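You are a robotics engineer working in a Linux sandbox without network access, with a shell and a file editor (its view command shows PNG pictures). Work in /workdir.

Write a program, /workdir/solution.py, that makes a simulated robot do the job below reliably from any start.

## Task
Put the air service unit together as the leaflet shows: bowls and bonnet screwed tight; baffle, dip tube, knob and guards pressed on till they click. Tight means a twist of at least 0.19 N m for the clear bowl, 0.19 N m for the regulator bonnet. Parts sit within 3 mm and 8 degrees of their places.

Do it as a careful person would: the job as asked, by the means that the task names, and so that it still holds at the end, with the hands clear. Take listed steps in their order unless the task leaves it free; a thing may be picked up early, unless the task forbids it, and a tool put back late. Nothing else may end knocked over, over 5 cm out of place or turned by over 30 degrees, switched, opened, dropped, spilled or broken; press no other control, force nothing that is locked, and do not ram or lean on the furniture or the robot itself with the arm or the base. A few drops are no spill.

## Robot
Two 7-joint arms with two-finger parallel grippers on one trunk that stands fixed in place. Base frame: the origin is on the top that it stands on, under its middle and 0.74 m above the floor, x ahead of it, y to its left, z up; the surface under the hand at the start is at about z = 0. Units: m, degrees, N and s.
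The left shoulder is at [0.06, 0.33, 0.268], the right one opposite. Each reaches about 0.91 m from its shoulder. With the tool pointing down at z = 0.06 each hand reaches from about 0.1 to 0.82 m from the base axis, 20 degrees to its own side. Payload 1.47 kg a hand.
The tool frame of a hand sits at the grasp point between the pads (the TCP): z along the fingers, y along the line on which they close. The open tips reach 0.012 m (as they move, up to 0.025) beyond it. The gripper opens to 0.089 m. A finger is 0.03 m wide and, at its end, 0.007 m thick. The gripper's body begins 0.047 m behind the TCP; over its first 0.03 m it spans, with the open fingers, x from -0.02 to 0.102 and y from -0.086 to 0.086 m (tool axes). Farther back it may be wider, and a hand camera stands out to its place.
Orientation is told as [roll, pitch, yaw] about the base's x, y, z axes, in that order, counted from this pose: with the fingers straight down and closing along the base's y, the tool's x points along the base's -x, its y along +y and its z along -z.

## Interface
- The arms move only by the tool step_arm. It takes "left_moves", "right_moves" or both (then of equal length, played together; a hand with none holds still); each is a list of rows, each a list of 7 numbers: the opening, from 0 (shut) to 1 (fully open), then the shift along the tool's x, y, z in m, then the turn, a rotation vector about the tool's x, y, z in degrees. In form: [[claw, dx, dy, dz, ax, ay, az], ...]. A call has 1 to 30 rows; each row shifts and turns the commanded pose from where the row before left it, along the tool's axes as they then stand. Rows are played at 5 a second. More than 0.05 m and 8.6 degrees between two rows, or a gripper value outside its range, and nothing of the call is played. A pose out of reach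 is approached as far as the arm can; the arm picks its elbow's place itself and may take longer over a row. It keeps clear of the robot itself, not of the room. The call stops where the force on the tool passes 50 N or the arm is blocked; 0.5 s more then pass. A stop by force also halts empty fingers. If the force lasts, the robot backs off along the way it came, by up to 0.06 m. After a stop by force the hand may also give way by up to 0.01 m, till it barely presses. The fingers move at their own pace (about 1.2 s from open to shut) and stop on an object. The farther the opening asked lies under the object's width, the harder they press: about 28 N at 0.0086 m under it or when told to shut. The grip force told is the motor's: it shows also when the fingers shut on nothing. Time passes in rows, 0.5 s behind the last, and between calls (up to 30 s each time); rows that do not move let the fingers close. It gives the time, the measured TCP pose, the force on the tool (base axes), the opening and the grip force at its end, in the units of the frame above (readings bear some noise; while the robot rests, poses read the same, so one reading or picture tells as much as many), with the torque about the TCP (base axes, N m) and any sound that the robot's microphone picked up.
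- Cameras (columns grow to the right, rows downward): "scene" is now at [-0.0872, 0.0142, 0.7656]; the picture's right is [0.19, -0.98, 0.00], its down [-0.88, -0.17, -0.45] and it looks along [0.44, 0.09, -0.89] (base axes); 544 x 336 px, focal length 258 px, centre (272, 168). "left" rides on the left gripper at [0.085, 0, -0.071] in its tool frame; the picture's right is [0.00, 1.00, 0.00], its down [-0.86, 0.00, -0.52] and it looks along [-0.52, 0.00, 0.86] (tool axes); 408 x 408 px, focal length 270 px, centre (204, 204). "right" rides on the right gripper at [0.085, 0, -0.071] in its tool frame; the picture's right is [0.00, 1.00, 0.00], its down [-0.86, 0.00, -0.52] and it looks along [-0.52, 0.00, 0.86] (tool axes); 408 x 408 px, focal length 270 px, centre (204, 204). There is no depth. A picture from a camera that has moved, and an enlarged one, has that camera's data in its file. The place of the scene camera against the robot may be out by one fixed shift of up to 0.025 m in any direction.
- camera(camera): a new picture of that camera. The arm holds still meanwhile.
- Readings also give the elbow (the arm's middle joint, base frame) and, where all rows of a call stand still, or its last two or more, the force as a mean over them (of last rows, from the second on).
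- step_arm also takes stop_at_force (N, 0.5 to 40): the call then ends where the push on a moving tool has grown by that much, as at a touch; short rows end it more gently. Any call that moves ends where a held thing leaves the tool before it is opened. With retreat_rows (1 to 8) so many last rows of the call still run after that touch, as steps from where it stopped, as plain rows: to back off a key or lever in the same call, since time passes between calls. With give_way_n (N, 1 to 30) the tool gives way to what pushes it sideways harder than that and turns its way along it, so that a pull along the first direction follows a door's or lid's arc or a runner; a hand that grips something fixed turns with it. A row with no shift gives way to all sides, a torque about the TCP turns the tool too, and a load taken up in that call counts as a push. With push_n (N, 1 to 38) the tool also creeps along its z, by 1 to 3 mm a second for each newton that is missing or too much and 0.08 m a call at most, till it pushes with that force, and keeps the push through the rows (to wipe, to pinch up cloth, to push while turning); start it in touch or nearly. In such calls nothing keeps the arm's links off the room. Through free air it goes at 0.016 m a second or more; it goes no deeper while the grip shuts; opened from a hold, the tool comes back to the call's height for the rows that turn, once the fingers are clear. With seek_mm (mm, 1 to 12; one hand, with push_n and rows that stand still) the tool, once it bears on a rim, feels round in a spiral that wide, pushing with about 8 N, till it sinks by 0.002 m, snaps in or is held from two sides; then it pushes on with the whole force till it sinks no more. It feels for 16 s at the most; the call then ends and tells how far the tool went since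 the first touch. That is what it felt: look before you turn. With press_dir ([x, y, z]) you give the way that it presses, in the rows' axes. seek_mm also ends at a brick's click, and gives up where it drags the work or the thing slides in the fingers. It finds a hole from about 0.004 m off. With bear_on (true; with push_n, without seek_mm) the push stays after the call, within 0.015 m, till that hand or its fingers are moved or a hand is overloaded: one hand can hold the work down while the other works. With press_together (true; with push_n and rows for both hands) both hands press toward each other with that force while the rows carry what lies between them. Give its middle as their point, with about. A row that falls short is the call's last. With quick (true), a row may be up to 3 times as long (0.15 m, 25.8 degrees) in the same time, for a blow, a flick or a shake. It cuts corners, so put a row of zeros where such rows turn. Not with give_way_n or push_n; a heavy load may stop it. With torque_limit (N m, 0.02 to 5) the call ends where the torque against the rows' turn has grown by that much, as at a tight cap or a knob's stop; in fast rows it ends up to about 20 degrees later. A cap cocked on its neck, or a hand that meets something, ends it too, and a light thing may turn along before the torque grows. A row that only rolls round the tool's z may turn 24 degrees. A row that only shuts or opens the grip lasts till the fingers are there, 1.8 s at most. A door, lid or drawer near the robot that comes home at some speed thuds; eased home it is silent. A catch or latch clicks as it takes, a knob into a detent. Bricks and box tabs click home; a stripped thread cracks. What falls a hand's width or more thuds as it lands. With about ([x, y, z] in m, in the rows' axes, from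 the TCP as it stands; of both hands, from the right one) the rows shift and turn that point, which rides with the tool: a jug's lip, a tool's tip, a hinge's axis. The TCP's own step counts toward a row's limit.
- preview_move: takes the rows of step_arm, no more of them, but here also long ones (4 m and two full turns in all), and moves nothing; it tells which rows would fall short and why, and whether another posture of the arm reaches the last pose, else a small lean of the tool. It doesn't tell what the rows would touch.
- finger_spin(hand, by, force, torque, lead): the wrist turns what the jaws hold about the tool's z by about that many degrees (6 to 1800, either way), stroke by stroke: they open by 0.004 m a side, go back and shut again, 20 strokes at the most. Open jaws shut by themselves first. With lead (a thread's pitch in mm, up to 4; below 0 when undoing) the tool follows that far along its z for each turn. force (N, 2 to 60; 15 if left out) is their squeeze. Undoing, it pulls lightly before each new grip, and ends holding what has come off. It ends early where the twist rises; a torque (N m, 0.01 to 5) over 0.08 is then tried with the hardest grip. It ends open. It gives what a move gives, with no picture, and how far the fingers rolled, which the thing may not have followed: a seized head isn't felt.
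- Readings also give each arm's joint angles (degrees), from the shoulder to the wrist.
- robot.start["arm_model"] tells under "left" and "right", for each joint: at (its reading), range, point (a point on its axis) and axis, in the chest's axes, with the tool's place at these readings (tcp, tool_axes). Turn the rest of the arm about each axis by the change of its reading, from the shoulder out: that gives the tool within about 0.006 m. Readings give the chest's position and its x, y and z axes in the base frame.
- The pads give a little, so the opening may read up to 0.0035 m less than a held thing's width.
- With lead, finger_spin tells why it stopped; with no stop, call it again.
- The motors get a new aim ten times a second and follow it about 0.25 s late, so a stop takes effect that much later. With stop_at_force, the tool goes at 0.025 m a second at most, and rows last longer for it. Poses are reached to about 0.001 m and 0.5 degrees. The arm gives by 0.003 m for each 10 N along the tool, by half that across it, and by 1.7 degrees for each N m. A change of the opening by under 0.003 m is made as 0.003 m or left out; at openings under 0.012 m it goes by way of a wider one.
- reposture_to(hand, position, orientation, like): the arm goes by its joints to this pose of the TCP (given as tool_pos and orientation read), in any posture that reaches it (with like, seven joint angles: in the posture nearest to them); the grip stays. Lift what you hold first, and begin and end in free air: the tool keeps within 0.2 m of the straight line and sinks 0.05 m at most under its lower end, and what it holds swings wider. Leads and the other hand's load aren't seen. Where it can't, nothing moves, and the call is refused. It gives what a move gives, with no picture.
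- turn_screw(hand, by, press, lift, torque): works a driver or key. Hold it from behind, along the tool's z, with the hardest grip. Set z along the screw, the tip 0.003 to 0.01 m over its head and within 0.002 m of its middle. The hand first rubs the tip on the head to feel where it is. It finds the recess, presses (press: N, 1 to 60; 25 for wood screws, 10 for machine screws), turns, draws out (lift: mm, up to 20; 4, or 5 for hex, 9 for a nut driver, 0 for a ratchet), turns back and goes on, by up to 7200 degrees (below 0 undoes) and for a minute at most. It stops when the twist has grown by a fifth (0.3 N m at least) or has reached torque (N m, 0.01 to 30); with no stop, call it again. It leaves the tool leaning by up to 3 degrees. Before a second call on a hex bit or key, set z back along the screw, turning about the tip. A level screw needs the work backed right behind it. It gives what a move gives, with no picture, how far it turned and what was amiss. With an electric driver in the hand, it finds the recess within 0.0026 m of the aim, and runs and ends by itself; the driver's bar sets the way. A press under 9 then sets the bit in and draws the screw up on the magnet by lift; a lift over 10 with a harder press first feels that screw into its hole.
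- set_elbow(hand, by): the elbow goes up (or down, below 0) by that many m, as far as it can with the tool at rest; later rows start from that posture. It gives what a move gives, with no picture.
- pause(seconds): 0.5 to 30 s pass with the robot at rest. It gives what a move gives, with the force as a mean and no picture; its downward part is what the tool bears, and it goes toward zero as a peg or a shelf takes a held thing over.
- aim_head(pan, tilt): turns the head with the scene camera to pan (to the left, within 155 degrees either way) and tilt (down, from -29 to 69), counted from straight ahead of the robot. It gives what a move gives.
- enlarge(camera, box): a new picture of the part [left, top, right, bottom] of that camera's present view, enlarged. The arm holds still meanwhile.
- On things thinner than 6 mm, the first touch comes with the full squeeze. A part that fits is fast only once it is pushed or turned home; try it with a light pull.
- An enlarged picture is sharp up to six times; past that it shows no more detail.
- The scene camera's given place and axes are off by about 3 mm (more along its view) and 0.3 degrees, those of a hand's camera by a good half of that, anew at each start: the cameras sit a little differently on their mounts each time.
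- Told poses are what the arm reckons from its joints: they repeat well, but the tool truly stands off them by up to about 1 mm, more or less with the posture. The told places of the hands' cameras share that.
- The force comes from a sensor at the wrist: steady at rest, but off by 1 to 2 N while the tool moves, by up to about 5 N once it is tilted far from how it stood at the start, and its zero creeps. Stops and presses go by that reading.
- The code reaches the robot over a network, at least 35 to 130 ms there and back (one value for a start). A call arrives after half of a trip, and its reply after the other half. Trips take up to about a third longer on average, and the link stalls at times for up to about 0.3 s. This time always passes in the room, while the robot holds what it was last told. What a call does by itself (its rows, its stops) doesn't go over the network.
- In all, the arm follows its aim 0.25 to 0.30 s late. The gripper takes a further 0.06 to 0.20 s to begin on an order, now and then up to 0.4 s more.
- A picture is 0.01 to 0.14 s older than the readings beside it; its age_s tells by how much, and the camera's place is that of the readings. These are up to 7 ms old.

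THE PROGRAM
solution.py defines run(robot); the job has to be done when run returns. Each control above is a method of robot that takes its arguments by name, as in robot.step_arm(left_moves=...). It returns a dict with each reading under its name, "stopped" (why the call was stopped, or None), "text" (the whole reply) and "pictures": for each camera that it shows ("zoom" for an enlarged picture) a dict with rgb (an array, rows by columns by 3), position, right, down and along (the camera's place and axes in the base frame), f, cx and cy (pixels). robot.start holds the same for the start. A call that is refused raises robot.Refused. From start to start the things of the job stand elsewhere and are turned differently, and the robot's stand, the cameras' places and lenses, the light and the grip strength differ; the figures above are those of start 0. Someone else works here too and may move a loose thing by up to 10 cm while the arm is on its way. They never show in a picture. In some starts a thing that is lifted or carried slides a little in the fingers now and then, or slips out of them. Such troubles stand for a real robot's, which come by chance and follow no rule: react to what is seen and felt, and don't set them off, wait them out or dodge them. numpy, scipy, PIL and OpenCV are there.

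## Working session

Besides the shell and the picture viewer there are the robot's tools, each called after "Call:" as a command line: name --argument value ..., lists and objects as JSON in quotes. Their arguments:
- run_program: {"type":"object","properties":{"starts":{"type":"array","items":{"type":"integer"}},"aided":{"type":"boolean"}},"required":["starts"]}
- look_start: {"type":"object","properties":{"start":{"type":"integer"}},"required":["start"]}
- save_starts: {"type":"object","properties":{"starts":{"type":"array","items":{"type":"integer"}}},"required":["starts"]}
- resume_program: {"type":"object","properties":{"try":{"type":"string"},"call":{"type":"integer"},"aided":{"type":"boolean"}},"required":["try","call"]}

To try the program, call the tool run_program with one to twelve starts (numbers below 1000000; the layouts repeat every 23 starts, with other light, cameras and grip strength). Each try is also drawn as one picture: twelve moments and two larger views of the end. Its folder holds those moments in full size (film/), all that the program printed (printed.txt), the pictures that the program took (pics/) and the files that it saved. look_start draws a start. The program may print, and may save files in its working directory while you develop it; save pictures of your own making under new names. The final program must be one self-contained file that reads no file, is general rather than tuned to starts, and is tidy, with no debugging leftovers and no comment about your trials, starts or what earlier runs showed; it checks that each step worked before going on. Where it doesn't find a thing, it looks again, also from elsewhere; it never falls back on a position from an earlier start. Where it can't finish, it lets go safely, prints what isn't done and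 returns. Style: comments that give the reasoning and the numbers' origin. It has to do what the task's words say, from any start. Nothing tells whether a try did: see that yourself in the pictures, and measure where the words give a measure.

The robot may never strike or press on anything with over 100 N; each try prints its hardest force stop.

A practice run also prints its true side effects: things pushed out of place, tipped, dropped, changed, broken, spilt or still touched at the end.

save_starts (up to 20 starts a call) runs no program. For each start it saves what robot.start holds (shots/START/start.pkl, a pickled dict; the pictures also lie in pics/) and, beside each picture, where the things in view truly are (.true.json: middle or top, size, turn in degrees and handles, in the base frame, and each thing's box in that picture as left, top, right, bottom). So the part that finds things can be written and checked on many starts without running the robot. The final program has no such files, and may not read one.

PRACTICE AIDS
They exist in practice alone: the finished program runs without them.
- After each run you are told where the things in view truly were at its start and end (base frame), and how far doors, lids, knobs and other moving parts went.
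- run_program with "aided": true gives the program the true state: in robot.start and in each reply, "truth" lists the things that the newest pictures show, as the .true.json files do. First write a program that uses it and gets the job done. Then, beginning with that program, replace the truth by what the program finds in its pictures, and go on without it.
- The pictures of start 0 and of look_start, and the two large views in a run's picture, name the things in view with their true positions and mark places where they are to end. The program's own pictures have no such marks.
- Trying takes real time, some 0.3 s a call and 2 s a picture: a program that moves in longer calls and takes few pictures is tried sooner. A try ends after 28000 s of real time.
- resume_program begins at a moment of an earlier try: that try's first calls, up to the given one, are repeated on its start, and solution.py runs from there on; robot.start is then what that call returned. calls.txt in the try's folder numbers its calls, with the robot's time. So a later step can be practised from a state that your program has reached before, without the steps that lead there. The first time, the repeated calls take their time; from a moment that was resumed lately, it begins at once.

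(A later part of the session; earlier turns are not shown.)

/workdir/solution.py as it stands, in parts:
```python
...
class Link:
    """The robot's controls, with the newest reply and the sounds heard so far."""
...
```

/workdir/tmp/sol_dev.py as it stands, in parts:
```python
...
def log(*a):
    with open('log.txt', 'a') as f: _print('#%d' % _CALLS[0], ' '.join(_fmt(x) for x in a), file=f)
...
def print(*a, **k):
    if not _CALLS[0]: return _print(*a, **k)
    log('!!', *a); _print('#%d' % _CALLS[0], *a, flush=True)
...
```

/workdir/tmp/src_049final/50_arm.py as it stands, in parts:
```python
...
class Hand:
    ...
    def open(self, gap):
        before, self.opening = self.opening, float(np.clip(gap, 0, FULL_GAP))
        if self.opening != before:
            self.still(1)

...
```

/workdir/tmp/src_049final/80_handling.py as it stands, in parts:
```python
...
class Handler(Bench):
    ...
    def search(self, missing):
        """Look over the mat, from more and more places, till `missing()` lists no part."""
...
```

```bash
cd /workdir; python3 - <<'E'
import re
L=[l.split() for l in open('runs/050_start315/calls.txt')]
prev=0; out=[]
for n,t,_,c in L:
    t=float(t); d=t-prev; prev=t
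    out.append(f"{n}{c[0] if c!='reposture_to' else 'R'}{d:.1f}" if c not in('enlarge','camera') else c[0])
print(' '.join(out))
E
sed -n '/^class Hand/,/^class Link/p' src/50_arm.py
```

```text
e 2R2.2 3R1.4 4R1.4 5R1.4 6R1.4 7R1.3 8p1.1 e e e e 13R1.6 14p1.1 e e 17R1.5 18R1.5 19p1.1 e e e 23R1.4 24R1.3 25R1.4 26p1.0 e e e 30R1.5 31p1.1 e e e 35R1.5 36R1.5 37p1.1 e 39R1.6 40R1.5 41R1.4 42R1.5 43R1.5 44R1.4 45R1.4 46R1.4 47R1.3 48R1.4 49p1.1 e e e e 54R1.4 55R1.3 56p1.0 e 58R1.4 59R1.2 60p1.0 e 62R1.5 63R1.4 64R1.5 65p1.0 e e e 69R1.4 70R1.3 71p1.1 e e 74R1.5 75R1.1 76p1.1 e e e 80R1.4 81R1.4 82R1.5 83R1.4 c e e e e e e e c e e e e e e e e e 102R1.4 103R1.2 c e 106R1.6 107R1.2 108R1.3 109R1.3 c 111R1.6 112R1.4 113R1.4 c e e 117R1.7 118R1.3 c e e 122R1.9 123R1.3 124R1.4 125R1.4 126s1.6 127R1.4 128R2.1 c e e 132s3.1 e 134s3.1 135s1.4 e 137s1.9 e 139R1.5 e 141s1.4 142s6.6 143s1.9 144s1.2 145s1.8 146s1.6 e 148R1.7 149R2.1 150s1.4 151R1.3 152R1.3 c e e 156s3.0 e 158s2.3 159s1.4 e 161s1.8 e 163R1.5 164R1.4 e 166s1.4 167s3.0 168s1.2 169s4.3 170s1.2 171s1.6 172s1.6 e 174s2.0 175R1.3 176R1.4 c e e 180s3.1 e 182s2.3 183s1.0 e 185s1.8 e 187s1.6 188s1.6 189s1.8 190R1.5 c e 193R2.0 194R1.4 195s2.4 196R2.3 197R1.5 198R1.6 c e e 202s3.3 e 204s2.3 205s2.2 e 207s1.8 e 209R1.5 210R0.9 e 212s1.3 213s2.8 214s2.2 215s1.6 216s1.3 217s1.7 e 219R1.0 220s2.0 221s1.8 222s2.0 223s2.2 224s2.2 225s1.2 226s2.0 e 228s6.2 229R1.0 230R1.2 231R1.2 c e e 235s3.1 e 237s2.4 238s1.4 e 240s1.8 e 242R5.1 243R1.4 c e 246s4.4 247s2.6 248s1.2 249s2.0 250s2.0 251R1.3 252R1.4 c e e 256s3.0 e 258s2.3 259s1.9 e 261s1.8 e 263R2.3 264R1.4 265R1.3 c e 268s3.6 269s2.6 270s1.2 271s1.8 272R1.5 273R1.3 c e e 277s3.1 e 279s2.3 280s1.8 e 282s1.9 e 284R2.3 e 286s2.2 287s3.8 288s1.2 289s1.2 290s1.6 e 292s2.0 293s1.6 294s1.8 295s2.2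 296s2.2 297s1.0 298s2.4 e 300s2.2 301R0.9 302R1.4 303R2.1 c e e 307s3.9 e 309s2.3 310s1.2 e 312s1.8 e 314R2.4 315R2.4 e 317s1.4 318s3.4 319s1.3 320s1.2 321s1.6 e 323s2.2 324R2.1 325R1.4 c e e 329s3.2 e 331s2.3 332s1.4 e 334s1.8 e 336R1.8 e 338s2.2 339s2.7 340s2.2 341s1.6 342s1.2 343s1.9 e 345s2.0 346R1.4 347R1.2 348R1.5 349R1.5 350R1.4 351R1.5 352R1.4 c e e 356s3.1 e 358s2.4 359s1.9 e 361s1.8 e 363R1.4 e 365s1.4 366s3.0 367s1.2 368s1.2 369s1.6 e 371R2.5 372R1.3 373s1.6 374R1.9 375R2.2 376R2.1 377R1.3 c e e 381s3.1 e 383s2.3 384s1.4 e 386s1.9 e 388R1.8 389R2.1 e 391s2.3 392s4.1 393s1.2 394s1.2 395s1.6 e 397R3.2 398R1.3 399R1.5 400R1.4 401s2.3 402R1.5 403R1.5 404R1.4 405R1.5 406R1.4 c e e e 411s2.9 e 413s2.1 414s1.2 e 416s1.8 e 418s1.6 419R2.1 420R1.4 421R1.5 c e 424s1.6 425s3.4 426s3.7 427s1.2 428s2.1 429R1.5 430R1.5 431R1.4 432R1.5 433R1.4 434R1.4 435s1.6 c e 438s2.2 439R1.4 c e e 443s3.1 e 445s2.3 446s1.4 e 448s1.9 e 450R1.9 451R2.1 e 453s2.0 454s3.3 455s1.3 456s1.2 457s1.6 e 459R11.7 460R1.7 461R1.6 462s1.2 463R2.2 464R1.4 465R2.2 c e e 469s3.1 e 471s2.3 472s1.8 e 474s1.9 e 476s1.6 477s1.6 478R2.2 479R1.4 480R1.4 481R1.7 482R1.5 c e 485R15.2 486R1.4 487R1.5 488s2.4 489R2.3 490R2.2 491R1.6 c e e 495s3.7 e 497s2.3 498s1.9 e 500s2.0 e 502R7.8 c e 505s3.7 506s2.6 507s1.3 508s1.8 509R2.6 c e e 513s3.1 e 515s2.3 516s1.4 e 518s1.9 e 520R2.5 521R1.4 522R1.5 523R1.4 524R1.5 c e 527s3.6 528s2.7 529s1.2 530s2.0 531R1.6 532R1.4 533R1.5 c e e 537s3.1 e 539s2.3 540s1.2 e 542s1.8 e 544R1.4 545R2.1 e 547s2.2 548s6.6 549s1.4 550s1.0 551s1.8 552s1.4 e 554R1.0 555s1.4 556s4.6 557f64.7 558f24.3 559s2.2 560s1.4 e 562s1.8 563R2.2 564R1.5 c e e 568s3.0 e 570s2.3 571s2.1 e 573s1.9 e 575R2.4 576R2.1 e 578s1.4 579s2.9 580s2.2 581s1.7 582s1.2 583s1.5 e 585s2.1 586s1.4 587s1.3 588s2.2 589s2.2 590s2.2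 591s1.0 592s2.0 e 594s5.5 595R1.4 596R1.1 597R1.2 598R1.2 c e e 602s3.1 e 604s2.3 605s1.9 e 607s2.0 e 609R2.3 610R1.5 611R1.5 612R1.4 613R1.4 614R1.4 c e 617s3.7 618s2.8 619s0.9 620s2.0 621R3.0 622R1.3 623R2.2 624R1.4 625R1.4 626s1.2 627R1.4 628R1.2 629R1.2 630R1.2 c e e 634s3.1 e 636s2.3 637s1.4 e 639s1.9 e 641R2.4 642R1.1 643R1.3 e 645s2.4 646s1.6 647R2.9 648R1.5 649R1.0 c e 652s1.6 653s1.8 654s6.6 655s6.2 656s1.2 657s2.6 658R1.2 659s1.4 c e 662s2.4 663R1.3 c e e 667s3.1 e 669s2.3 670s1.4 e 672s2.0 e 674R2.5 675R2.0 676R2.0 e 678s1.2 679s6.6 680s3.0 681s1.2 682s2.0 683s1.4 e 685R1.1 686s1.4 687s5.6 688f65.5 689f24.3 690s2.4 691s1.4 e 693s2.7 694R4.7 695R1.5 696R2.1 c e e 700s3.1 e 702s2.3 703s2.2 e 705s2.1 e 707R3.1 708R1.4 709R1.5 c e 712s3.7 713s2.7 714s1.2 715s2.0 716R1.6 717R1.2 718R1.5 c e e 722s3.1 e 724s2.3 725s1.4 e 727s1.9 e 729R1.4 730R1.2 731R1.3 e 733s1.3 734s6.6 735s2.8 736s1.2 737s2.0 738s1.3 e 740s1.4 741s4.4 742f64.1 743f25.9 744s2.0 745s1.6 e 747R4.8 748R1.3 749R2.0 750s1.2 751R1.5 752R1.4 753R1.5 754R1.5 755R1.4 c e e 759s3.1 e 761s2.3 762s1.2 e 764s1.8 e 766R3.4 767R2.1 768R1.3 769R1.3 770R1.4 c e 773s3.8 774s2.5 775s1.2 776s1.8 777R2.5 c e e e 782s3.0 e 784s2.3 785s1.9 e 787s1.8 e 789R1.4 790R1.4 791R1.4 e 793s1.4 794s6.6 795s6.3 796s1.2 797s2.4 798s1.2 e 800s1.4 801s4.6 802s1.0 803s1.7 804s3.2 805s2.2 806s2.1 807s2.0 808s1.4 e 810R14.5 811R1.5 812s2.2 813R1.5 814R2.0 815R1.3 c e e 819s3.9 e 821s2.3 822s1.4 e 824s1.8 e 826R9.4 827R1.4 828R1.4 829R1.1 830R1.2 c e 833s3.6 834s2.8 835s1.2 836s2.0 837R4.4 838R1.2 839R2.2 840R1.4 841s1.4 842R1.8 843R1.4 844R2.1 845R1.1 c e e 849s3.2 e 851s2.3 852s1.2 e 854s2.2 e 856R2.5 857R1.4 858R1.4 859R1.4 860R1.4 c e 863s3.6 864s2.4 865s1.3 866s1.9 867R1.8 868R1.5 869R1.3 c e e 873s3.1 e 875s2.3 876s1.4 e 878s1.8 e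 880R1.3 881R1.2 e 883s1.4 884s6.6 885s6.3 886s1.2 887s2.4 888s1.2 e 890s1.9 891s4.5 892s1.3 893s1.4 894s2.2 895s2.2 896s1.7 897s2.0 898s1.3 e 900R1.4 901R1.4 902R2.1 903R0.8 904R0.8 905R0.8
class Hand:
    """One arm with its gripper and camera. `aim` is the commanded pose, which the robot keeps from
    call to call; the tool itself rests up to a millimetre off it."""

    def __init__(self, link, side):
        self.link, self.side, self.chain = link, side, Chain(link.reply, side)
        self.room = self.other = self.part = self.pick = None
        self.parked, self.stows = None, []   # where it waits, and the postures in which it could
        self.trail = []                      # the last postures that it came by
        self.aim, self.opening = self.pose, FULL_GAP
        self.fix, self.stations = np.zeros(6), None   # its camera's mounting error; where it sees the stations
        self.lens = Picture(link.reply["pictures"][side])
        position, axes = self.pose
        self.camera = axes.T @ (self.lens.eye - position), axes.T @ self.lens.axes

    def reading(self, name):
        return np.array(self.link.reply[f"{self.side}_{name}"], float)

    @property
    def pose(self):
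        turned = Rotation.from_euler("xyz", self.reading("orientation"), degrees=True)
        return self.reading("tool_pos"), turned.as_matrix() @ TOOL_DOWN

    @property
    def posture(self):
        return self.reading("joint angles")

    @property
    def gap(self):
        return float(self.reading("finger_gap"))

    def held(self):
        """Where the held part's foot is, and its axis."""
        position, axes = self.pose
        return position + axes @ self.part.grip.base, axes @ self.part.grip.axis

    def holds(self):
        return self.part is not None and self.gap > self.part.kind.squeeze(self.part.grip.gap)[1]

    def check_hold(self):
        if not self.holds():
            raise Trouble(f"the {self.part.kind.name} slipped out of the fingers")

    # -- seeing

    def view(self, pose=None):
        position, axes = self.pose if pose is None else pose
        return View(position + axes @ self.camera[0], axes @ self.camera[1], self.lens.f,
                    self.lens.middle, self.lens.size, self.fix)

    def look(self, points=None, box=None):
        """A picture from this hand, enlarged round the points or to the box if either is given. The
        camera's told place is off by a millimetre or two in a way that doesn't turn with the hand,
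        so it is reckoned from the tool's instead."""
        picture = self.link.picture(self.side, box if points is None else self.view().box_round(points))
        picture.told_eye = self.pose[0] + picture.told_axes @ self.camera[1].T @ self.camera[0]
        picture.mount(self.fix)
        return picture

    def fingers(self):
        position, axes = self.pose
        tip, pad = tip_reach(self.gap), self.gap / 2
        return [Box((-HALF_FINGER, y, -0.05), (HALF_FINGER, y + 0.010, tip), position, axes)
                for y in (pad, -pad - 0.010)]

    def in_the_way(self):
        """Clouds of points whose hulls hide the gripper, and what it holds, in its own pictures."""
        position, axes = self.pose
        tip, pad = tip_reach(self.gap), self.gap / 2
        finger = [(pad, tip), (pad + 0.008, tip), (pad, tip - 0.05),
                  (pad + 0.015, tip - 0.05), (pad + 0.015, tip - 0.014)]
        links = [(pad, tip - 0.05), (pad + 0.004, tip - 0.034), (pad + 0.02, tip - 0.034), (0.004, -0.06),
                 (0.064 + 0.36 * self.gap, -0.032 - 0.33 * self.gap), (0.064 + 0.36 * self.gap, -0.08), (0.004, -0.08)]
        clouds = [[(x, side * y, z) for y, z in outline for x in (-half, half)]
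                  for outline, half in ((finger, HALF_FINGER), (links, 0.02)) for side in (1, -1)]
        held = self.part.shape.solids(*self.held()) if self.part else []
        return [position + np.array(cloud) @ axes.T for cloud in clouds] + [solid.points() for solid in held]

    # -- keeping clear

    def robot_solids(self):
        """The mast, and the arms' columns with their feet and the plugs behind them."""
        feet = [flat(hand.chain.points[0]) for hand in (self, self.other)]
        return MAST + [solid for foot in feet for solid in (
            Rod(foot, foot + 0.16 * Z, 0.054), Rod(foot, foot + 0.012 * Z, 0.063),
            Box((-0.115, -0.03, 0), (0, 0.03, 0.065), foot))]

    def tool_balls(self, gap=None):
        """The balls of the gripper and of what it holds."""
        balls = gripper_balls(self.gap if gap is None else gap)
        if self.part is None:
            return balls
        points = self.part.shape.surface(self.part.grip.base, self.part.grip.axis, 10).reshape(-1, 3)
        if self.part.slid:   # it may have swung any way between the pads
            points = np.vstack([points @ turn(Y, swung) for swung in range(-90, 91, 30)])[::3]
            points = points[points[:, 2] > -0.04]
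        return np.vstack([balls, np.hstack([points, np.full((len(points), 1), 2 * MM)])])

    def body(self, posture=None, with_tool=True):
        """The centres and radii of all this arm's balls."""
        centres, radii, tcp, tool = self.chain.balls(self.posture if posture is None else posture)
        balls = self.tool_balls()[:None if with_tool else 0]
        return np.vstack([centres[0], carried(balls, tcp, tool)[0]]), np.concatenate([radii, balls[:, 3]])

    def tool_slack(self, positions, axes, balls, solids):
        """How far the gripper stays from the solids and the robot's stand at each of these poses."""
        centres = carried(balls, positions, axes)
        gaps = np.minimum(distance_to(solids, centres), distance_to(self.robot_solids(), centres) - 0.005)
        return (gaps - balls[:, 3]).min(1)

    def arm_slack(self, postures, balls, stows):
        """How far the arm stays from the room, from itself and from the other arm in each of these
        postures, less a margin for the coarseness of its balls. The elbow gets 30 mm, since the
        robot sets it up to that far from where it is asked to, and a wall doesn't give."""
        centres, radii, tcp, tool = self.chain.balls(postures)
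        moving, wrist, inner = slice(Chain.UPPER.start, None), Chain.WRIST, slice(0, Chain.UPPER.stop)
        margins = np.full(len(radii), 0.008)
        margins[Chain.ELBOW] = 0.03
        gaps = np.minimum(distance_to(self.room.solids(), centres[:, moving], 0.15) - margins[moving],
                          distance_to(MAST + [TABLE], centres[:, moving], 0.15) - 0.008)
        slack = (gaps - radii[moving]).min(1)
        coarse = balls[(balls[:, 3] > 5 * MM) | (np.arange(len(balls)) % 3 == 0)]
        hand = np.concatenate([centres[:, wrist], carried(coarse, tcp, tool)], 1)
        sizes = np.concatenate([radii[wrist], coarse[:, 3]])
        slack = np.minimum(slack, nearest(hand, sizes, centres[:, inner], radii[inner]) - 0.012)
        slack = np.minimum(slack, nearest(hand[:, 5:], sizes[5:], centres[:, Chain.FORE], radii[Chain.FORE]) - 0.012)
        whole = np.concatenate([centres[:, Chain.UPPER.start:wrist.start], hand], 1)
        sizes = np.concatenate([radii[Chain.UPPER.start:wrist.start], sizes])
        return np.minimum(slack, [nearest(whole, sizes, *self.other.body(stow)) - 0.012 for stow in stows])

    def slack(self, postures, gap=None):
        balls = self.tool_balls(gap)
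        _, _, tcp, tool = self.chain.forward(postures)
        return np.minimum(self.arm_slack(postures, balls, [self.other.posture])[0],
                          self.tool_slack(tcp, tool, balls, self.room.solids() + [TABLE]))

    def strain(self, postures):
        """A cost for postures that are twisted, stretched, near a joint's end, near a singular wrist or far away."""
        room_left = np.minimum(postures - self.chain.low, self.chain.high - postures)
        return (np.abs(postures[:, 2]) / 150 + np.maximum(0, np.abs(postures[:, 4]) - 70) / 60
                + np.maximum(0, 20 - room_left).sum(1) / 15 + np.maximum(0, 20 - np.abs(postures[:, 5])) / 20
                + np.maximum(0, 75 - postures[:, 3]) / 25 + np.abs(postures - self.posture).max(1) / 600)

    def options(self, positions, axes, swings=SWINGS, gap=None, least=0.015):
        """Clear postures for free-air poses: (cost, number of the pose, posture), best first."""
        postures, which = self.chain.postures(np.array(positions), np.array(axes), swings)
        if not len(postures):
            return []
        slack = self.slack(postures, gap)
        cost = self.strain(postures) + np.maximum(0, 0.04 - slack) * 25
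        return [(cost[i], which[i], postures[i]) for i in np.argsort(cost) if slack[i] > least]

    def approaches(self, positions, axes, balls, solids, rises=HOVER * Z, tight=False, sweeps=None):
        """Ways of coming down on these poses from `rises` above them, and of going on by `sweeps`,
        while the other hand waits: (cost, number of the pose, posture above it, the other's
        posture), best first. The robot's own guard holds an arm back at a slack of 5 mm or so;
        only a tight spot is worth trying that."""
        way = [positions + share * rises for share in np.linspace(1, 0, 5)]
        if sweeps is not None:
            way += [positions + share * sweeps for share in np.linspace(0, 1, 13)[1:]]
            way += [way[-1] + share * rises for share in np.linspace(0, 1, 5)[1:]]
        slack = np.ones(len(positions))
        for points in way[4:] + way[:4]:
            clear = np.flatnonzero(slack > 0.002)
            if len(clear):
                slack[clear] = np.minimum(slack[clear], self.tool_slack(points[clear], axes[clear], balls, solids))
        clear = np.flatnonzero(slack > (0.002 if tight else 0.004))
        above, which = self.chain.postures(way[0][clear], axes[clear], SWINGS) if len(clear) else ([], [])
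        if not len(above):
            return []
        which, stows = clear[which], self.other.stows if tight else [self.other.parked]
        postures, good = [above], True
        for points in way[4::4]:
            reached, solved = self.chain.solve(points[which], axes[which], postures[-1], rounds=8)
            good &= solved & (np.abs(reached - postures[-1]).max(1) < 45)
            postures.append(reached)
        spare = np.min([self.arm_slack(each, balls, stows) for each in postures], 0).clip(max=0.04)
        stow, spare = spare.argmax(0), spare.max(0)
        good &= spare > (0 if tight else 0.015)
        cost = (np.mean([self.strain(each) for each in postures], 0) + (0.04 - spare) * 25
                + np.maximum(0, 0.015 - spare) * 150 + np.maximum(0, 0.015 - slack[which]) * 120)
        return [(cost[i], which[i], above[i], stows[stow[i]]) for i in np.argsort(cost) if good[i]]

    # -- moving through free air

    def route(self, goal):
        """A chain of postures to the goal with clear joint-space lines between them. The lines of a
        random road map are checked only as the shortest way comes to need them; the map also has
        the way that the arm came. A line keeps 20 mm of slack, less only close to ends that have less."""
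        # The pace is how far each joint moves the hand, in m a degree.
        start, pace = self.posture, np.array([0.5, 0.5, 0.35, 0.4, 0.25, 0.25, 0.1]) * math.pi / 180
        ends = self.slack(np.array([start, goal]))

        def clear(a, b):
            way = spaced(a, b, int(np.abs(b - a) @ pace / 0.012) + 2)
            need = np.minimum(0.02, np.minimum(ends[0] - 0.002 + 0.05 * np.abs(way - start) @ pace,
                                               ends[1] - 0.002 + 0.05 * np.abs(way - goal) @ pace))
            return (self.slack(way) > need).all()

        if clear(start, goal):
            return [goal]
        _, _, tcp, tool = self.chain.forward(np.array([start, goal] * 2))
        lifted, good = self.chain.solve(tcp + np.outer([0.07, 0.07, 0.16, 0.16], Z), tool, [start, goal] * 2)
        for spread in (15, 30, 50, 20, 40):
            nodes = start + DICE.random((90, 1)) * (goal - start) + DICE.normal(0, spread, (90, 7))
            nodes = np.clip(nodes - [0, 0, 0, spread / 2, 0, 0, 0], self.chain.low + 8, self.chain.high - 8)
            nodes = np.vstack([start, goal, lifted[good], *self.trail, nodes[self.slack(nodes) > 0.025]])
            length, known = np.abs(nodes[:, None] - nodes) @ pace + 0.15, set()
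            for _ in range(150):
                before = dijkstra(length, indices=1, return_predecessors=True)[1]
                if before[0] < 0:
                    break
                way = [0]
                while way[-1] != 1:
                    way.append(before[way[-1]])
                for a, b in zip(way, way[1:]):
                    if (a, b) not in known and not clear(nodes[a], nodes[b]):
                        length[a, b] = length[b, a] = 0
                        break
                    known.add((a, b))
                else:
                    return list(nodes[way[1:]])
        raise NoWay(f"the {self.side} arm finds no clear way")

    def travel(self, goal, pose=None):
        """Go to a posture; `pose` is the tool's exact pose there. On a long move the robot strays
        from the joints' straight line by a hand's width and more, so the route is given in legs."""
        route = [self.posture] + self.route(goal)
        self.trail = (self.trail + route[1:])[-10:]
        legs = [leg for a, b in zip(route, route[1:]) for leg in spaced(a, b, 2 + int(np.abs(b - a).max() / LEG))[1:]]
        for leg in legs:
            _, _, tcp, tool = self.chain.forward(leg)
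            if not self.reposture(*(pose if pose and leg is legs[-1] else (tcp[0], tool[0])), leg):
                raise NoWay(f"the robot won't move its {self.side} arm that way")

    def travel_to_any(self, ways):
        """Go to the first of these (position, axes, posture) to which there is a way."""
        for position, axes, posture in ways[:5]:
            try:
                return self.travel(posture, (position, axes))
            except NoWay:
                continue
        raise NoWay(f"the {self.side} hand can't get where it should")

    def reposture(self, position, axes, posture):
        """One joint-space line; tells whether the robot took it."""
        angles = Rotation.from_matrix(axes @ TOOL_DOWN).as_euler("xyz", degrees=True)
        try:
            self.link.call("reposture_to", hand=self.side, position=position.tolist(),
                           orientation=angles.tolist(), like=posture.tolist())
        except Trouble:
            return False
        if self.link.reply["stopped"] or norm(self.pose[0] - position) > 0.01:
            self.aim = self.pose
            if self.part:
                self.check_hold()
            raise Trouble(f"the {self.side} arm was stopped on its way")
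        self.aim = position, axes
        return True

    def go(self, positions, axes, costs=None, **how):
        """Go to the best of these free-air poses that can be reached."""
        options = self.options(positions, axes, **how)
        if costs is not None:
            options.sort(key=lambda option: option[0] + costs[option[1]])
        self.travel_to_any([(positions[k], axes[k], posture) for _, k, posture in options])

    # -- moving along straight lines

    def rows(self, position, axes, step):
        """The rows for a straight move from the aim; they turn by 7 degrees at most, of the 8.6 allowed."""
        start, facing = self.aim
        twist = Rotation.from_matrix(facing.T @ axes).as_rotvec(degrees=True)
        count = max(1, math.ceil(norm(position - start) / step), math.ceil(norm(twist) / 7))
        each, rows = Rotation.from_rotvec(twist / count, degrees=True).as_matrix(), []
        for _ in range(count):
            rows.append([self.opening / FULL_GAP, *(facing.T @ (position - start) / count), *(twist / count)])
            facing = facing @ each
        return np.array(rows).tolist()

    def play(self, rows, **how):
        return self.link.call("step_arm", **{f"{self.side}_moves": rows}, **how)

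    def move(self, position, axes=None, step=0.02, **how):
        """Move in a straight line; tells whether the tool got there without being stopped."""
        start, axes = self.aim[0], self.aim[1] if axes is None else axes
        rows = self.rows(position, axes, step)
        for first in range(0, len(rows), 30):
            if self.play(rows[first:first + 30], **how)["stopped"]:
                # A stop leaves the aim on the line, as far along as the tool got.
                way = (position - start) / max(norm(position - start), 1e-9)
                along = start + way * np.dot(self.pose[0] - start, way)
                self.aim = (along, axes) if angle(axes[:, 0], self.pose[1][:, 0]) < 1 else self.pose
                break
        else:
            self.aim = position, axes
        if norm(self.pose[0] - self.aim[0]) > 0.012:   # more than the arm gives at 38 N: it fell short
            self.aim = self.pose
            return False
        return not self.link.reply["stopped"]

    def feel(self, position, axes=None, step=0.005):
        """Move slowly, and stop at a touch; tells whether the way was free."""
        return self.move(position, axes, step, stop_at_force=TOUCH)

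    @contextmanager
    def dipping(self, up=Z):
        """Whatever happens meanwhile, the hand comes up again to this height, the given way."""
        height = self.aim[0][2]
        try:
            yield
        finally:
            self.move(self.aim[0] + up * (height - self.aim[0][2]) / up[2], step=0.015)

    def still(self, rows, **how):
        return self.play([[self.opening / FULL_GAP, 0, 0, 0, 0, 0, 0]] * rows, **how)

    def open(self, gap):
        before, self.opening = self.opening, float(np.clip(gap, 0, FULL_GAP))
        if self.opening != before:
            self.still(1)

    def push(self, force, rows, **how):
        """Creep along the fingers till they push with this force."""
        self.still(rows, push_n=force, **how)
        self.aim = self.pose[0], self.aim[1]


class Link:
```

```bash
cd /workdir; cat > dev/stops.py <<'E'


_call = Link.call
_N = [0]
def _logged(self, control, **k):
    r = _call(self, control, **k)
    _N[0] += 1
    if control not in ('camera', 'enlarge'):
        s = k.get('hand') or ('left' if 'left_moves' in k else 'right')
        ex = [l for l in r['text'].split('\n') if not l.startswith(('left_', 'right_', 'chest', 'head', 'clock', 'left joints allow', 'right joints allow')) and 'cx and cy' not in l]
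        with open('stops.txt', 'a') as f:
            print(_N[0], control, s, r['clock'], r[s + '_tool_pos'], r[s + '_force'], r[s + '_finger_gap'], {a: b for a, b in k.items() if 'moves' not in a and a not in ('like', 'position', 'orientation', 'hand')}, ex, file=f)
    return r
Link.call = _logged
E
cat tmp/solution_049.py dev/stops.py > solution.py; python3 -m py_compile solution.py
```

```text
(no output)
```

Call:
run_program --starts '[315]' --aided true

```text
start 315: the program ran to its end; ended at 1483 s after 878 calls; force stops 0; side effects: none; picture: runs/051_start315/film.png
truly, at the start (base frame, m): swirl ring middle [0.407, 0.045, 0.005], turned 98.0 degrees; filter element middle [0.351, 0.469, 0.017], turned 67.0 degrees; poppet spring middle [0.45, -0.351, 0.008], turned -35.0 degrees; brass poppet middle [0.49, -0.255, 0.009], turned 25.0 degrees; regulator diaphragm middle [0.097, 0.095, 0.01], turned -86.0 degrees; main spring middle [0.235, -0.188, 0.018], turned -81.0 degrees; filter baffle middle [0.369, 0.207, 0.009], turned -10.0 degrees; clear bowl middle [0.194, 0.149, 0.022], turned -62.0 degrees; bowl guard middle [0.023, 0.178, 0.026], turned -124.0 degrees; clear bowl middle [0.414, -0.042, 0.022], turned -134.0 degrees; bowl guard middle [0.239, 0.265, 0.026], turned -73.0 degrees; regulator bonnet middle [0.224, -0.032, 0.021], turned 61.0 degrees; regulator knob middle [0.204, -0.27, 0.011], turned -36.0 degrees; dip tube middle [0.426, 0.152, 0.009], turned 176.0 degrees; leaflet middle [0.577, 0.09, 0.133], turned -90.0 degrees
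truly, at the end (base frame, m): filter baffle middle [0.298, 0.178, 0.119], turned -8.0 degrees; clear bowl middle [0.298, 0.002, 0.106], turned 159.0 degrees; bowl guard middle [0.298, 0.178, 0.088], turned -106.0 degrees; clear bowl middle [0.298, 0.178, 0.106], turned -68.0 degrees; bowl guard middle [0.298, 0.002, 0.088], turned -10.0 degrees; regulator bonnet middle [0.298, 0.09, 0.11], turned -2.0 degrees; regulator knob middle [0.298, 0.09, 0.145], turned 24.0 degrees; dip tube middle [0.298, 0.002, 0.096], turned -35.0 degrees
filter element: the filter element has slid in the fingers
bowl: the bowl has slid in the fingers
The unit is put together.
```

```bash
cd /workdir; cp tmp/solution_049.py solution.py; python3 - <<'E'
import re,ast
rows=[]
for l in open('runs/051_start315/stops.txt'):
    m=re.match(r'(\d+) (\w+) (\w+) ([\d.]+) (\[.*?\]) (\[.*?\]) ([\d.-]+) (.*)',l)
    if not m: print('?',l[:200]); continue
    F=ast.literal_eval(m.group(6)); rows.append((sum(x*x for x in F)**.5,l.strip()[:330]))
for f,l in sorted(rows,reverse=True)[:14]: print(round(f,1),l)
E
grep finger_spin runs/051_start315/stops.txt | cut -c1-700; grep -h "finger_spin" runs/04[0-8]_start*/log.txt | grep -oE "F \[[^]]*\]" | tr -d 'F[],' | awk '{m=sqrt($1*$1+$2*$2+$3*$3); print int(m/5)*5}' | sort -n | uniq -c
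```

```text
23.6 576 step_arm left 832.7 [0.2983, 0.0898, 0.1815] [-2.1, 1.8, 23.4] 0.0 {'push_n': 22, 'give_way_n': 3} ['heard: snap']
19.3 233 step_arm left 247.3 [0.2993, 0.1779, 0.1524] [-1.7, 1.7, 19.2] 0.0 {'push_n': 18, 'give_way_n': 3} ['heard: snap']
17.8 575 step_arm left 830.5 [0.2987, 0.0896, 0.1824] [-2.3, -0.3, 17.6] 0.0 {'push_n': 18, 'give_way_n': 3} []
17.1 784 step_arm left 1322.0 [0.3014, 0.1764, 0.1442] [-4.4, -0.8, 16.5] 0.044 {'push_n': 14, 'give_way_n': 6} ['heard: snap']
16.6 871 step_arm left 1473.4 [0.2983, 0.0016, 0.145] [-3.5, 3.7, 15.8] 0.0435 {'push_n': 14, 'give_way_n': 6} ['heard: snap']
14.1 574 step_arm left 828.3 [0.2986, 0.0895, 0.1825] [-1.0, 0.3, 14.1] 0.0 {'push_n': 14, 'give_way_n': 3} []
14.0 232 step_arm left 245.1 [0.2991, 0.1779, 0.1534] [-1.1, 2.3, 13.8] 0.0 {'push_n': 14, 'give_way_n': 3} []
13.7 307 step_arm right 356.9 [0.2987, 0.0029, 0.1499] [-2.4, -1.9, 13.4] 0.0 {'push_n': 14, 'give_way_n': 3} ['heard: snap']
8.2 223 step_arm left 231.6 [0.2986, 0.1783, 0.1469] [-1.8, -0.6, 8.0] 0.018 {'push_n': 8, 'give_way_n': 2} []
8.0 566 step_arm left 817.0 [0.2986, 0.0897, 0.163] [-2.8, 1.7, 7.3] 0.0381 {'push_n': 8, 'give_way_n': 2} []
2.3 665 step_arm right 1046.3 [0.4078, -0.1979, 0.06] [-0.8, 0.9, 2.0] 0.0435 {'stop_at_force': 4.0} ["stopped in row 11 (right hand): the force on the tool changed by as much as was asked; the commanded pose now lies on the row's line, as far along as the tool got"]
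2.3 832 step_arm left 1408.6 [0.1543, 0.086, 0.1263] [-0.3, -1.8, -1.4] 0.0503 {} []
2.3 858 reposture_to left 1442.0 [0.2975, 0.0008, 0.2485] [-0.4, -2.2, -0.4] 0.0508 {} []
2.2 823 reposture_to left 1399.2 [0.1516, 0.0841, 0.1258] [-0.6, -2.1, 0.1] 0.0648 {} []
540 finger_spin right 777.8 [0.2977, 0.0899, 0.1316] [-0.7, 0.2, 0.0] 0.052 {'by': 1440, 'lead': 2.0, 'force': 20, 'torque': 0.3} ['fingers rolled: 1078.0', 'strokes: 8', 'stopped: the twist at the wrist rose to the torque asked for']
640 finger_spin right 1013.0 [0.2977, 0.1777, 0.1337] [-0.3, 0.9, 0.2] 0.0656 {'by': 1440, 'lead': 2.0, 'force': 20, 'torque': 0.3} ['fingers rolled: 1054.0', 'strokes: 8', 'stopped: the twist at the wrist rose to the torque asked for']
726 finger_spin right 1203.6 [0.2977, 0.0016, 0.1341] [-0.3, 0.8, -0.1] 0.0648 {'by': 1440, 'lead': 2.0, 'force': 20, 'torque': 0.3} ['fingers rolled: 970.0', 'strokes: 6']
727 finger_spin right 1229.1 [0.2977, 0.0018, 0.1333] [-0.2, 1.1, -0.2] 0.0648 {'by': 1440, 'lead': 2.0, 'force': 20, 'torque': 0.3} ['fingers rolled: 109.0', 'strokes: 3', 'stopped: the twist at the wrist rose to the torque asked for']
    237 0
```

```bash
cd /workdir; grep -h "   ~" runs/04[2-8]_start*/log.txt | grep -vE "FORCE" | sed -E 's/^#[0-9]+ +~ //; s/\[[^]]*\]//; s/F \[[^]]*\]//; s/-?[0-9]+(\.[0-9]+)?/N/g' | cut -c1-170 | sort | uniq -c | sort -rn | head -30; for f in runs/04[2-8]_start*/log.txt; do python3 - "$f" <<'E'
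import re,sys,ast
for l in open(sys.argv[1]):
    m=re.search(r' F (\[.*?\])',l)
    if m and '~' in l:
        F=ast.literal_eval(m.group(1)); n=sum(x*x for x in F)**.5
        if n>33: print(sys.argv[1][5:-8],round(n),l[:200].strip())
E
done | head -30
```

```text
    225 step_arm N   gap N  ['heard: snap']
    139 finger_spin N   gap N the twist at the wrist rose to the torque asked for ['fingers rolled: N', 'strokes: N', 'stopped: the twist at the wrist rose to the torque asked fo
     53 step_arm N   gap N  ['heard: thud']
     53 finger_spin N   gap N  ['fingers rolled: N', 'strokes: N']
     19 step_arm N   gap N row N (left hand): the held thing left the tool; the commanded pose is now the measured one []
      7 step_arm N   gap N row N (left hand): the held thing left the tool; the commanded pose is now the measured one ['heard: snap']
      6 step_arm N   gap N row N (right hand): it sank and bears again, or is held from two sides; the commanded pose is now the measured one ['the right tool went since the firs
      6 step_arm N   gap N row N (left hand): it sank and bears again, or is held from two sides; the commanded pose is now the measured one ['the left tool went since the first 
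      6 step_arm N   gap N  ["left hand out of reach, approached as far as the arm can: row N (row N: the arm would meet the robot's body; short by N m and N degrees)"]
      5 step_arm N   gap N row N (right hand): the held thing left the tool; the commanded pose is now the measured one []
      4 step_arm N   gap N  ["right hand out of reach, approached as far as the arm can: row N (row N: the arm would meet the robot's body; short by N m and N degrees)"]
      3 step_arm N   gap N  ['heard: pop']
      2 step_arm N   gap N  ['the left tool went since the first touch: [N, N, N]']
      2 reposture_to N   gap N stopped (right hand): the held thing left the tool; the commanded pose is now the measured one ['heard: thud']
      1 step_arm N   gap N row N (right hand): the held thing left the tool; the commanded pose is now the measured one ['heard: snap']
      1 reposture_to N   gap N stopped (left hand): the held thing left the tool; the commanded pose is now the measured one []
      1 reposture_to N   gap N  ['heard: thud']
042_start103 37 #897    ~ step_arm 1434.5000 [0.2986, 0.1784, 0.1438] F [-2.9, 4.3, 36.8] gap 0.0432  ['heard: snap']
043_start101 39 #788    ~ step_arm 1305.0000 [0.298, -0.1004, 0.1435] F [-2.5, 4.8, 38.6] gap 0.0436  ['heard: snap']
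043_start92 36 #710    ~ step_arm 1232.0000 [0.3487, 0.2276, 0.1435] F [-9.7, 2.0, 34.4] gap 0.0445  ['heard: snap']
048_start243 39 #843    ~ step_arm 1379.1000 [0.347, 0.0525, 0.142] F [-4.2, 4.0, 38.4] gap 0.0432  ['heard: snap']
```

```bash
cd /workdir; python3 - <<'E'
import re,glob,ast
rows=[]
for f in sorted(glob.glob('runs/0[34]*_start*/log.txt')):
    for l in open(f):
        m=re.search(r'~ step_arm ([\d.]+) (\[.*?\]) F (\[.*?\]) gap ([\d.]+) (.*)',l)
        if m and 'snap' in l and 0.04<float(m.group(4))<0.05:
            p=ast.literal_eval(m.group(2));F=ast.literal_eval(m.group(3))
            if 0.13<p[2]<0.155: rows.append((F[2],float(m.group(4))*1000,p[2]*1000,(F[0]**2+F[1]**2)**.5,f[5:-8],l.split()[0],m.group(5)[:60]))
rows.sort()
import numpy as np
A=np.array([r[:4] for r in rows]); print(len(A))
for lo,hi in ((-50,10),(10,16),(16,20),(20,24),(24,28),(28,32),(32,50)):
    s=(A[:,0]>=lo)&(A[:,0]<hi)
    if s.any(): print(lo,hi,s.sum(),'gap',A[s,1].mean().round(2),A[s,1].min().round(1),A[s,1].max().round(1),'z',A[s,2].mean().round(1),'side',A[s,3].mean().round(1))
for r in rows[-14:]+rows[:6]: print(r)
E
grep -h "did not click" runs/0[34]*/printed.txt runs/05*/printed.txt | sort | uniq -c; grep -l "did not click" runs/0[345]*/printed.txt; grep -n "def tip_reach" -A8 src/*.py; grep -n "TOUCH =" src/*.py; grep -ln -i "guard" dev/e*.py
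```

```text
159
-50 10 13 gap 45.86 43.5 48.8 z 143.4 side 2.2
10 16 39 gap 44.54 43.2 48.0 z 143.6 side 4.6
16 20 31 gap 44.74 43.1 48.3 z 143.7 side 5.6
20 24 39 gap 44.89 43.1 48.1 z 143.2 side 6.0
24 28 25 gap 45.01 43.1 48.2 z 143.1 side 5.7
28 32 7 gap 44.49 43.3 47.3 z 143.9 side 6.2
32 50 5 gap 43.6 43.2 44.5 z 143.3 side 6.3
(27.4, 46.4, 142.4, 6.983552104767315, '040_start64', '#707', " ['heard: snap']")
(27.6, 44.0, 143.9, 5.053711507397311, '042_start126', '#869', " ['heard: snap']")
(28.1, 44.8, 144.0, 8.486459803710849, '044_start145', '#969', " ['heard: snap']")
(28.9, 43.5, 144.0, 5.682429058070149, '042_start86', '#697', " ['heard: snap']")
(29.7, 44.699999999999996, 143.5, 7.184010022264724, '048_start240', '#859', " ['heard: snap']")
(29.7, 47.300000000000004, 143.8, 4.455333881989093, '048_start239', '#716', " ['heard: snap']")
(30.1, 43.3, 144.0, 4.738143096192853, '031_start4', '#646', " ['heard: snap']")
(30.2, 44.1, 143.6, 7.762087348130012, '048_start246', '#765', " ['heard: snap']")
(30.7, 43.7, 144.1, 5.333854141237834, '048_start239', '#784', " ['heard: snap']")
(34.4, 44.5, 143.5, 9.904039579888602, '043_start92', '#710', " ['heard: snap']")
(36.8, 43.2, 143.8, 5.186520991955976, '042_start103', '#897', " ['heard: snap']")
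(38.4, 43.2, 142.0, 5.8, '048_start243', '#843', " ['heard: snap']")
(38.6, 43.6, 143.5, 5.412023651093923, '043_start101', '#788', " ['heard: snap']")
(38.8, 43.5, 143.5, 5.162363799656124, '032_start33', '#669', " ['heard: snap']")
(0.1, 43.5, 143.8, 0.7280109889280517, '031_start6', '#642', 'row 3 (left hand): the held thing left the tool; the command')
(1.3, 43.5, 144.2, 1.140175425099138, '038_start48', '#745', 'row 2 (left hand): the held thing left the tool; the command')
(3.3, 45.6, 143.7, 1.8973665961010275, '030_start19', '#618', 'row 2 (left hand): the held thing left the tool; the command')
(3.7, 45.400000000000006, 143.4, 1.5231546211727816, '048_start267', '#785', 'row 4 (right hand): the held thing left the tool; the comman')
(4.4, 45.6, 143.6, 1.5, '044_start140', '#1047', 'row 5 (left hand): the held thing left the tool; the command')
(7.5, 45.3, 143.6, 3.27566787083184, '048_start236', '#841', 'row 3 (left hand): the held thing left the tool; the command')
      1 #1061 guard: the guard did not click
      1 #739 guard: the guard did not click
      1 #877 guard: the guard did not click
      1 #879 guard: the guard did not click
      1 #886 guard: the guard did not click
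      1 #959 guard: the guard did not click
      1 guard: the guard did not click
runs/042_start80/printed.txt
runs/043_start100/printed.txt
runs/044_start140/printed.txt
runs/044_start141/printed.txt
runs/044_start154/printed.txt
runs/050_start322/printed.txt
src/50_arm.py:12:def tip_reach(gap):
src/50_arm.py-13-    """How far the tips stand beyond the TCP: the fingers swing on links 55 mm long, and reach
src/50_arm.py-14-    farthest (25.7 mm) at an opening of 18 mm."""
src/50_arm.py-15-    return 0.0257 - 0.055 + math.sqrt(0.055 ** 2 - ((gap - 0.018) / 2) ** 2)
src/50_arm.py-16-
src/50_arm.py-17-
src/50_arm.py-18-def gripper_balls(gap):
src/50_arm.py-19-    """Balls (x, y, z, radius in the tool's axes) that fill the gripper at this opening."""
src/50_arm.py-20-    tip, pad = tip_reach(gap), gap / 2
src/50_arm.py:6:TOUCH = 4.0           # N; above what the force reading is off by while the tool moves
dev/e1.py
dev/e4.py
```

```bash
cd /workdir; for r in 042_start80 043_start100 044_start141; do echo == $r; grep -B9 -A9 "did not click" runs/$r/log.txt | cut -c1-230; done; echo; awk '$1>=778 && $1<=787 || $1>=865 && $1<=874' runs/051_start315/stops.txt | cut -c1-200
```

```text
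== 042_start80
#856 gripped guard 50.8000 51.2000 23.2 [-0.7608, -0.4156, -0.5351] [-0.6, 0.0, 0.6]
#859 in hand guard 1442 0.9734 0.5796 0.0000 50.8000 TRUE [1.5, -1.6, -0.5] tilt 0/0
#863 in hand guard 1442 0.9479 0.6408 0.0000 50.8000 TRUE [0.9, -1.2, -1.0] tilt 0/0
#866    ~ step_arm 1419.8000 [0.2973, 0.0038, 0.1195] F [-0.8, 0.3, 1.1] gap 0.0508 row 29 (left hand): FORCE []
#866 lowered guard [0.2554, 0.1242, -0.4576] [-0.8, 0.3, 1.1] [0.01, -0.18, 0.04]
#870 sits guard [0.5079, 0.2444, -0.8368] 0.8856 TRUE [1.16, -1.56] z[57.0, 121.0] tilt 0
#874    ~ step_arm 1433.9000 [0.2969, 0.0033, 0.1426] F [-1.1, 0.3, 1.8] gap 0.0454 row 7 (left hand): FORCE []
#874 touch [0.06, -0.26, -1.28] 0.0454
#875 press 14 [-0.04, 0.74, -4.78] [-4.2, 5.0, 15.4] [0.3, -0.1, 30.0] 0.0529
#877 !! guard: the guard did not click
#881    ~ step_arm 1449.9000 [0.2971, 0.0032, 0.1427] F [-0.8, 0.1, 1.9] gap 0.0457 row 7 (left hand): FORCE []
#881 touch [0.26, -0.36, -1.18] 0.0457
#882 press 14 [0.56, -0.16, -1.28] [-2.6, 4.4, 14.1] [0.0, -0.1, 30.0] 0.0439
#883 press 18 [0.56, -0.06, -1.28] [-3.0, 3.8, 17.4] [-0.1, -0.1, 30.0] 0.0439
#884 press 22 [0.46, -0.06, -1.38] [-4.4, 4.5, 22.6] [-0.2, -0.1, 30.0] 0.0439
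#885    ~ step_arm 1458.7000 [0.2973, 0.0033, 0.1416] F [-2.8, 4.5, 25.7] gap 0.0439  ['heard: snap']
#885 press 26 [0.46, -0.26, -2.28] [-2.8, 4.5, 25.7] [0.2, 0.0, 30.1] 0.0439
#889 sits guard [0.6514, 0.2753, -0.5713] 0.8928 TRUE [1.16, -1.56] z[56.0, 120.0] tilt 0
#889 !! The unit is put together.
== 043_start100
#718 gripped guard 50.5000 51.2000 27.8 [1.02, 0.17, -0.04] [0.6, 0.5, 1.2]
#721 in hand guard 2009 0.9559 0.6307 0.0000 50.5000 TRUE [0.2, -0.7, -0.1] tilt 180/0
#725 in hand guard 2009 0.9346 0.6250 0.0000 50.5000 TRUE [0.1, -0.1, 0.0] tilt 180/0
#728    ~ step_arm 1281.7000 [0.3484, -0.0488, 0.1206] F [0.6, 0.5, 1.4] gap 0.0505 row 28 (left hand): FORCE []
#728 lowered guard [-0.2385, 0.1746, -0.0804] [0.6, 0.5, 1.4] [-0.08, 0.11, 0.04]
#732 sits guard [0.0362, 0.2871, 0.7218] 0.9612 
#736    ~ step_arm 1296.1000 [0.3491, -0.0495, 0.1453] F [0.5, 0.7, 1.7] gap 0.0448 row 6 (left hand): FORCE []
#736 touch [0.46, -0.73, 1.2] 0.0448
#737 press 14 [-0.04, -1.23, -3.2] [-1.6, 0.8, 7.9] [0.0, -0.1, -90.3] 0.0564
#739 !! guard: the guard did not click
#743    ~ step_arm 1311.9000 [0.349, -0.0493, 0.1454] F [0.4, 0.2, 1.6] gap 0.0451 row 7 (left hand): FORCE []
#743 touch [0.36, -0.53, 1.3] 0.0451
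#744 press 14 [0.06, -1.03, 1.3] [-2.1, 2.2, 13.5] [0.3, -0.1, -90.1] 0.0435
#745 press 18 [0.16, -1.13, 1.2] [-4.1, 4.1, 18.0] [0.3, -0.1, -90.1] 0.0435
#746 press 22 [0.06, -1.13, 1.1] [-3.4, 4.1, 22.4] [0.4, -0.3, -90.1] 0.0435
#747    ~ step_arm 1321.4000 [0.3487, -0.0499, 0.1443] F [-2.5, 3.6, 24.9] gap 0.0440  ['heard: snap']
#747 press 26 [0.06, -1.13, 0.2] [-2.5, 3.6, 24.9] [0.3, -0.4, -90.1] 0.0440
#751 sits guard [0.1698, 0.3548, 0.8791] 0.9613 
#751 !! The unit is put together.
== 044_start141
#858 gripped guard 50.4000 51.2000 21.9 [-0.3504, -0.0244, -0.1351] [1.2, -0.6, 0.2]
#861 in hand guard 1449 0.9737 0.5721 0.0000 50.4000 TRUE [0.6, 0.1, -0.1] tilt 0/0
#864 in hand guard 1449 0.9458 0.5661 0.0000 50.4000 TRUE [0.4, 0.1, 0.0] tilt 0/0
#867    ~ step_arm 1449.8000 [0.3487, 0.1284, 0.1203] F [1.4, -0.5, 0.6] gap 0.0504 row 28 (left hand): FORCE []
#867 lowered guard [0.4433, 0.0085, -0.0968] [1.4, -0.5, 0.6] [0.09, 0.24, -0.01]
#871 sits guard [-0.0308, -0.7193, -0.122] 0.8986 TRUE [-0.1884, -0.1364] z[57.0, 121.0] tilt 0
#876    ~ step_arm 1465.1000 [0.3482, 0.1277, 0.145] F [1.4, -0.6, 0.7] gap 0.0448 row 6 (left hand): FORCE []
#876 touch [0.01, -0.44, 1.08] 0.0448
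#877 press 14 [-0.29, -0.64, -3.52] [-1.4, -0.5, 7.3] [-0.1, -0.1, 74.8] 0.0560
#879 !! guard: the guard did not click
#883    ~ step_arm 1481.8000 [0.3485, 0.1276, 0.1451] F [1.5, -0.5, 0.5] gap 0.0455 row 6 (left hand): FORCE []
#883 touch [0.31, -0.54, 1.18] 0.0455
#884 press 14 [-0.39, -0.94, -3.52] [-4.2, 0.8, 10.4] [0.9, 0.1, 74.9] 0.0540
#886 !! guard: the guard did not click
#890    ~ step_arm 1498.1000 [0.3486, 0.1274, 0.1448] F [1.1, -0.1, 0.8] gap 0.0452 row 7 (left hand): FORCE []
#890 touch [0.4116, -0.7364, 0.8847] 0.0452
#891 press 14 [0.3116, -0.9364, 0.3847] [-2.0, -0.5, 12.1] [-0.2, 0.1, 74.7] 0.0452
#892    ~ step_arm 1502.0000 [0.3491, 0.127, 0.144] F [1.7, 0.3, 7.0] gap 0.0461 row 3 (left hand): the held thing left the tool; the commanded pose is now the measured one []
#892 press 18 [0.91, -1.14, 0.08] [1.7, 0.3, 7.0] [0.1, 0.1, 75.0] 0.0461
#893    ~ step_arm 1504.2000 [0.3494, 0.1266, 0.1429] F [-1.9, 2.6, 21.4] gap 0.0464  ['heard: snap']
#893 press 22 [1.21, -1.54, -1.02] [-1.9, 2.6, 21.4] [1.0, 0.0, 74.8] 0.0464
#897 sits guard [0.0423, -0.5212, 0.271] 0.8145 TRUE [-0.1884, -0.1364] z[56.0, 120.0] tilt 0
#897 plan guard left 2.2914 -30 60 [-42.43, 0.0, 36.89] 51.2000 65.2000 [0.0, 0.0, 0.09] None [60.54, -11.72, 0.0, 148.03, -24.03, 66.61, -34.25] [4.7, -32.0, 0.2, 117.8, 0.1, 94.2, 5.2]

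778 step_arm left 1310.0 [0.299, 0.1781, 0.2481] [0.2, -1.5, 0.2] 0.0887 {} []
780 step_arm left 1311.5 [0.299, 0.178, 0.2481] [0.1, -1.5, 0.1] 0.0588 {} []
781 step_arm left 1316.1 [0.2991, 0.1779, 0.1517] [-0.4, -1.5, 0.3] 0.0588 {'stop_at_force': 4.0} []
782 step_arm left 1317.3 [0.2991, 0.1779, 0.1517] [-0.4, -1.6, 0.4] 0.0449 {} []
783 step_arm left 1319.1 [0.2997, 0.1777, 0.1457] [-0.4, -1.6, 0.7] 0.0449 {'stop_at_force': 4.0} ["stopped in row 6 (left hand): the force on the tool changed by as much as was asked; the commanded p
784 step_arm left 1322.0 [0.3014, 0.1764, 0.1442] [-4.4, -0.8, 16.5] 0.044 {'push_n': 14, 'give_way_n': 6} ['heard: snap']
785 step_arm left 1323.7 [0.3013, 0.1764, 0.1442] [-0.4, -1.1, 0.0] 0.0597 {} []
786 step_arm left 1325.7 [0.2987, 0.1776, 0.2402] [-0.5, -1.6, 0.2] 0.0597 {} []
787 step_arm left 1327.1 [0.2987, 0.1776, 0.24] [-0.6, -1.7, 0.1] 0.0887 {} []
865 step_arm left 1462.0 [0.2979, 0.0016, 0.2478] [-0.5, -1.8, 0.2] 0.0887 {} []
867 step_arm left 1463.5 [0.2979, 0.0016, 0.2477] [-0.6, -1.8, 0.1] 0.0588 {} []
868 step_arm left 1468.1 [0.2983, 0.001, 0.152] [-0.5, -1.9, 0.0] 0.0588 {'stop_at_force': 4.0} []
869 step_arm left 1469.3 [0.2987, 0.0012, 0.152] [-0.6, -1.6, 0.1] 0.0449 {} []
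870 step_arm left 1471.0 [0.299, 0.0011, 0.1458] [-1.0, -1.5, 1.2] 0.0452 {'stop_at_force': 4.0} ["stopped in row 5 (left hand): the force on the tool changed by as much as was asked; the commanded po
871 step_arm left 1473.4 [0.2983, 0.0016, 0.145] [-3.5, 3.7, 15.8] 0.0435 {'push_n': 14, 'give_way_n': 6} ['heard: snap']
872 step_arm left 1475.1 [0.2984, 0.0014, 0.1447] [-0.4, -1.6, 0.1] 0.0592 {} []
873 step_arm left 1477.1 [0.2973, 0.0031, 0.2404] [-0.4, -1.7, -0.1] 0.0592 {} []
874 step_arm left 1478.5 [0.2973, 0.0031, 0.2403] [-0.4, -1.5, 0.1] 0.0887 {} []
```

```bash
cd /workdir; cat > solution.py <<'E'
def run(robot):
    print(robot.start.get("stopped"))
    print([l for l in robot.start["text"].split("\n") if "joint" not in l and "chest" not in l and "cx and cy" not in l])
E
```

```text
(no output)
```

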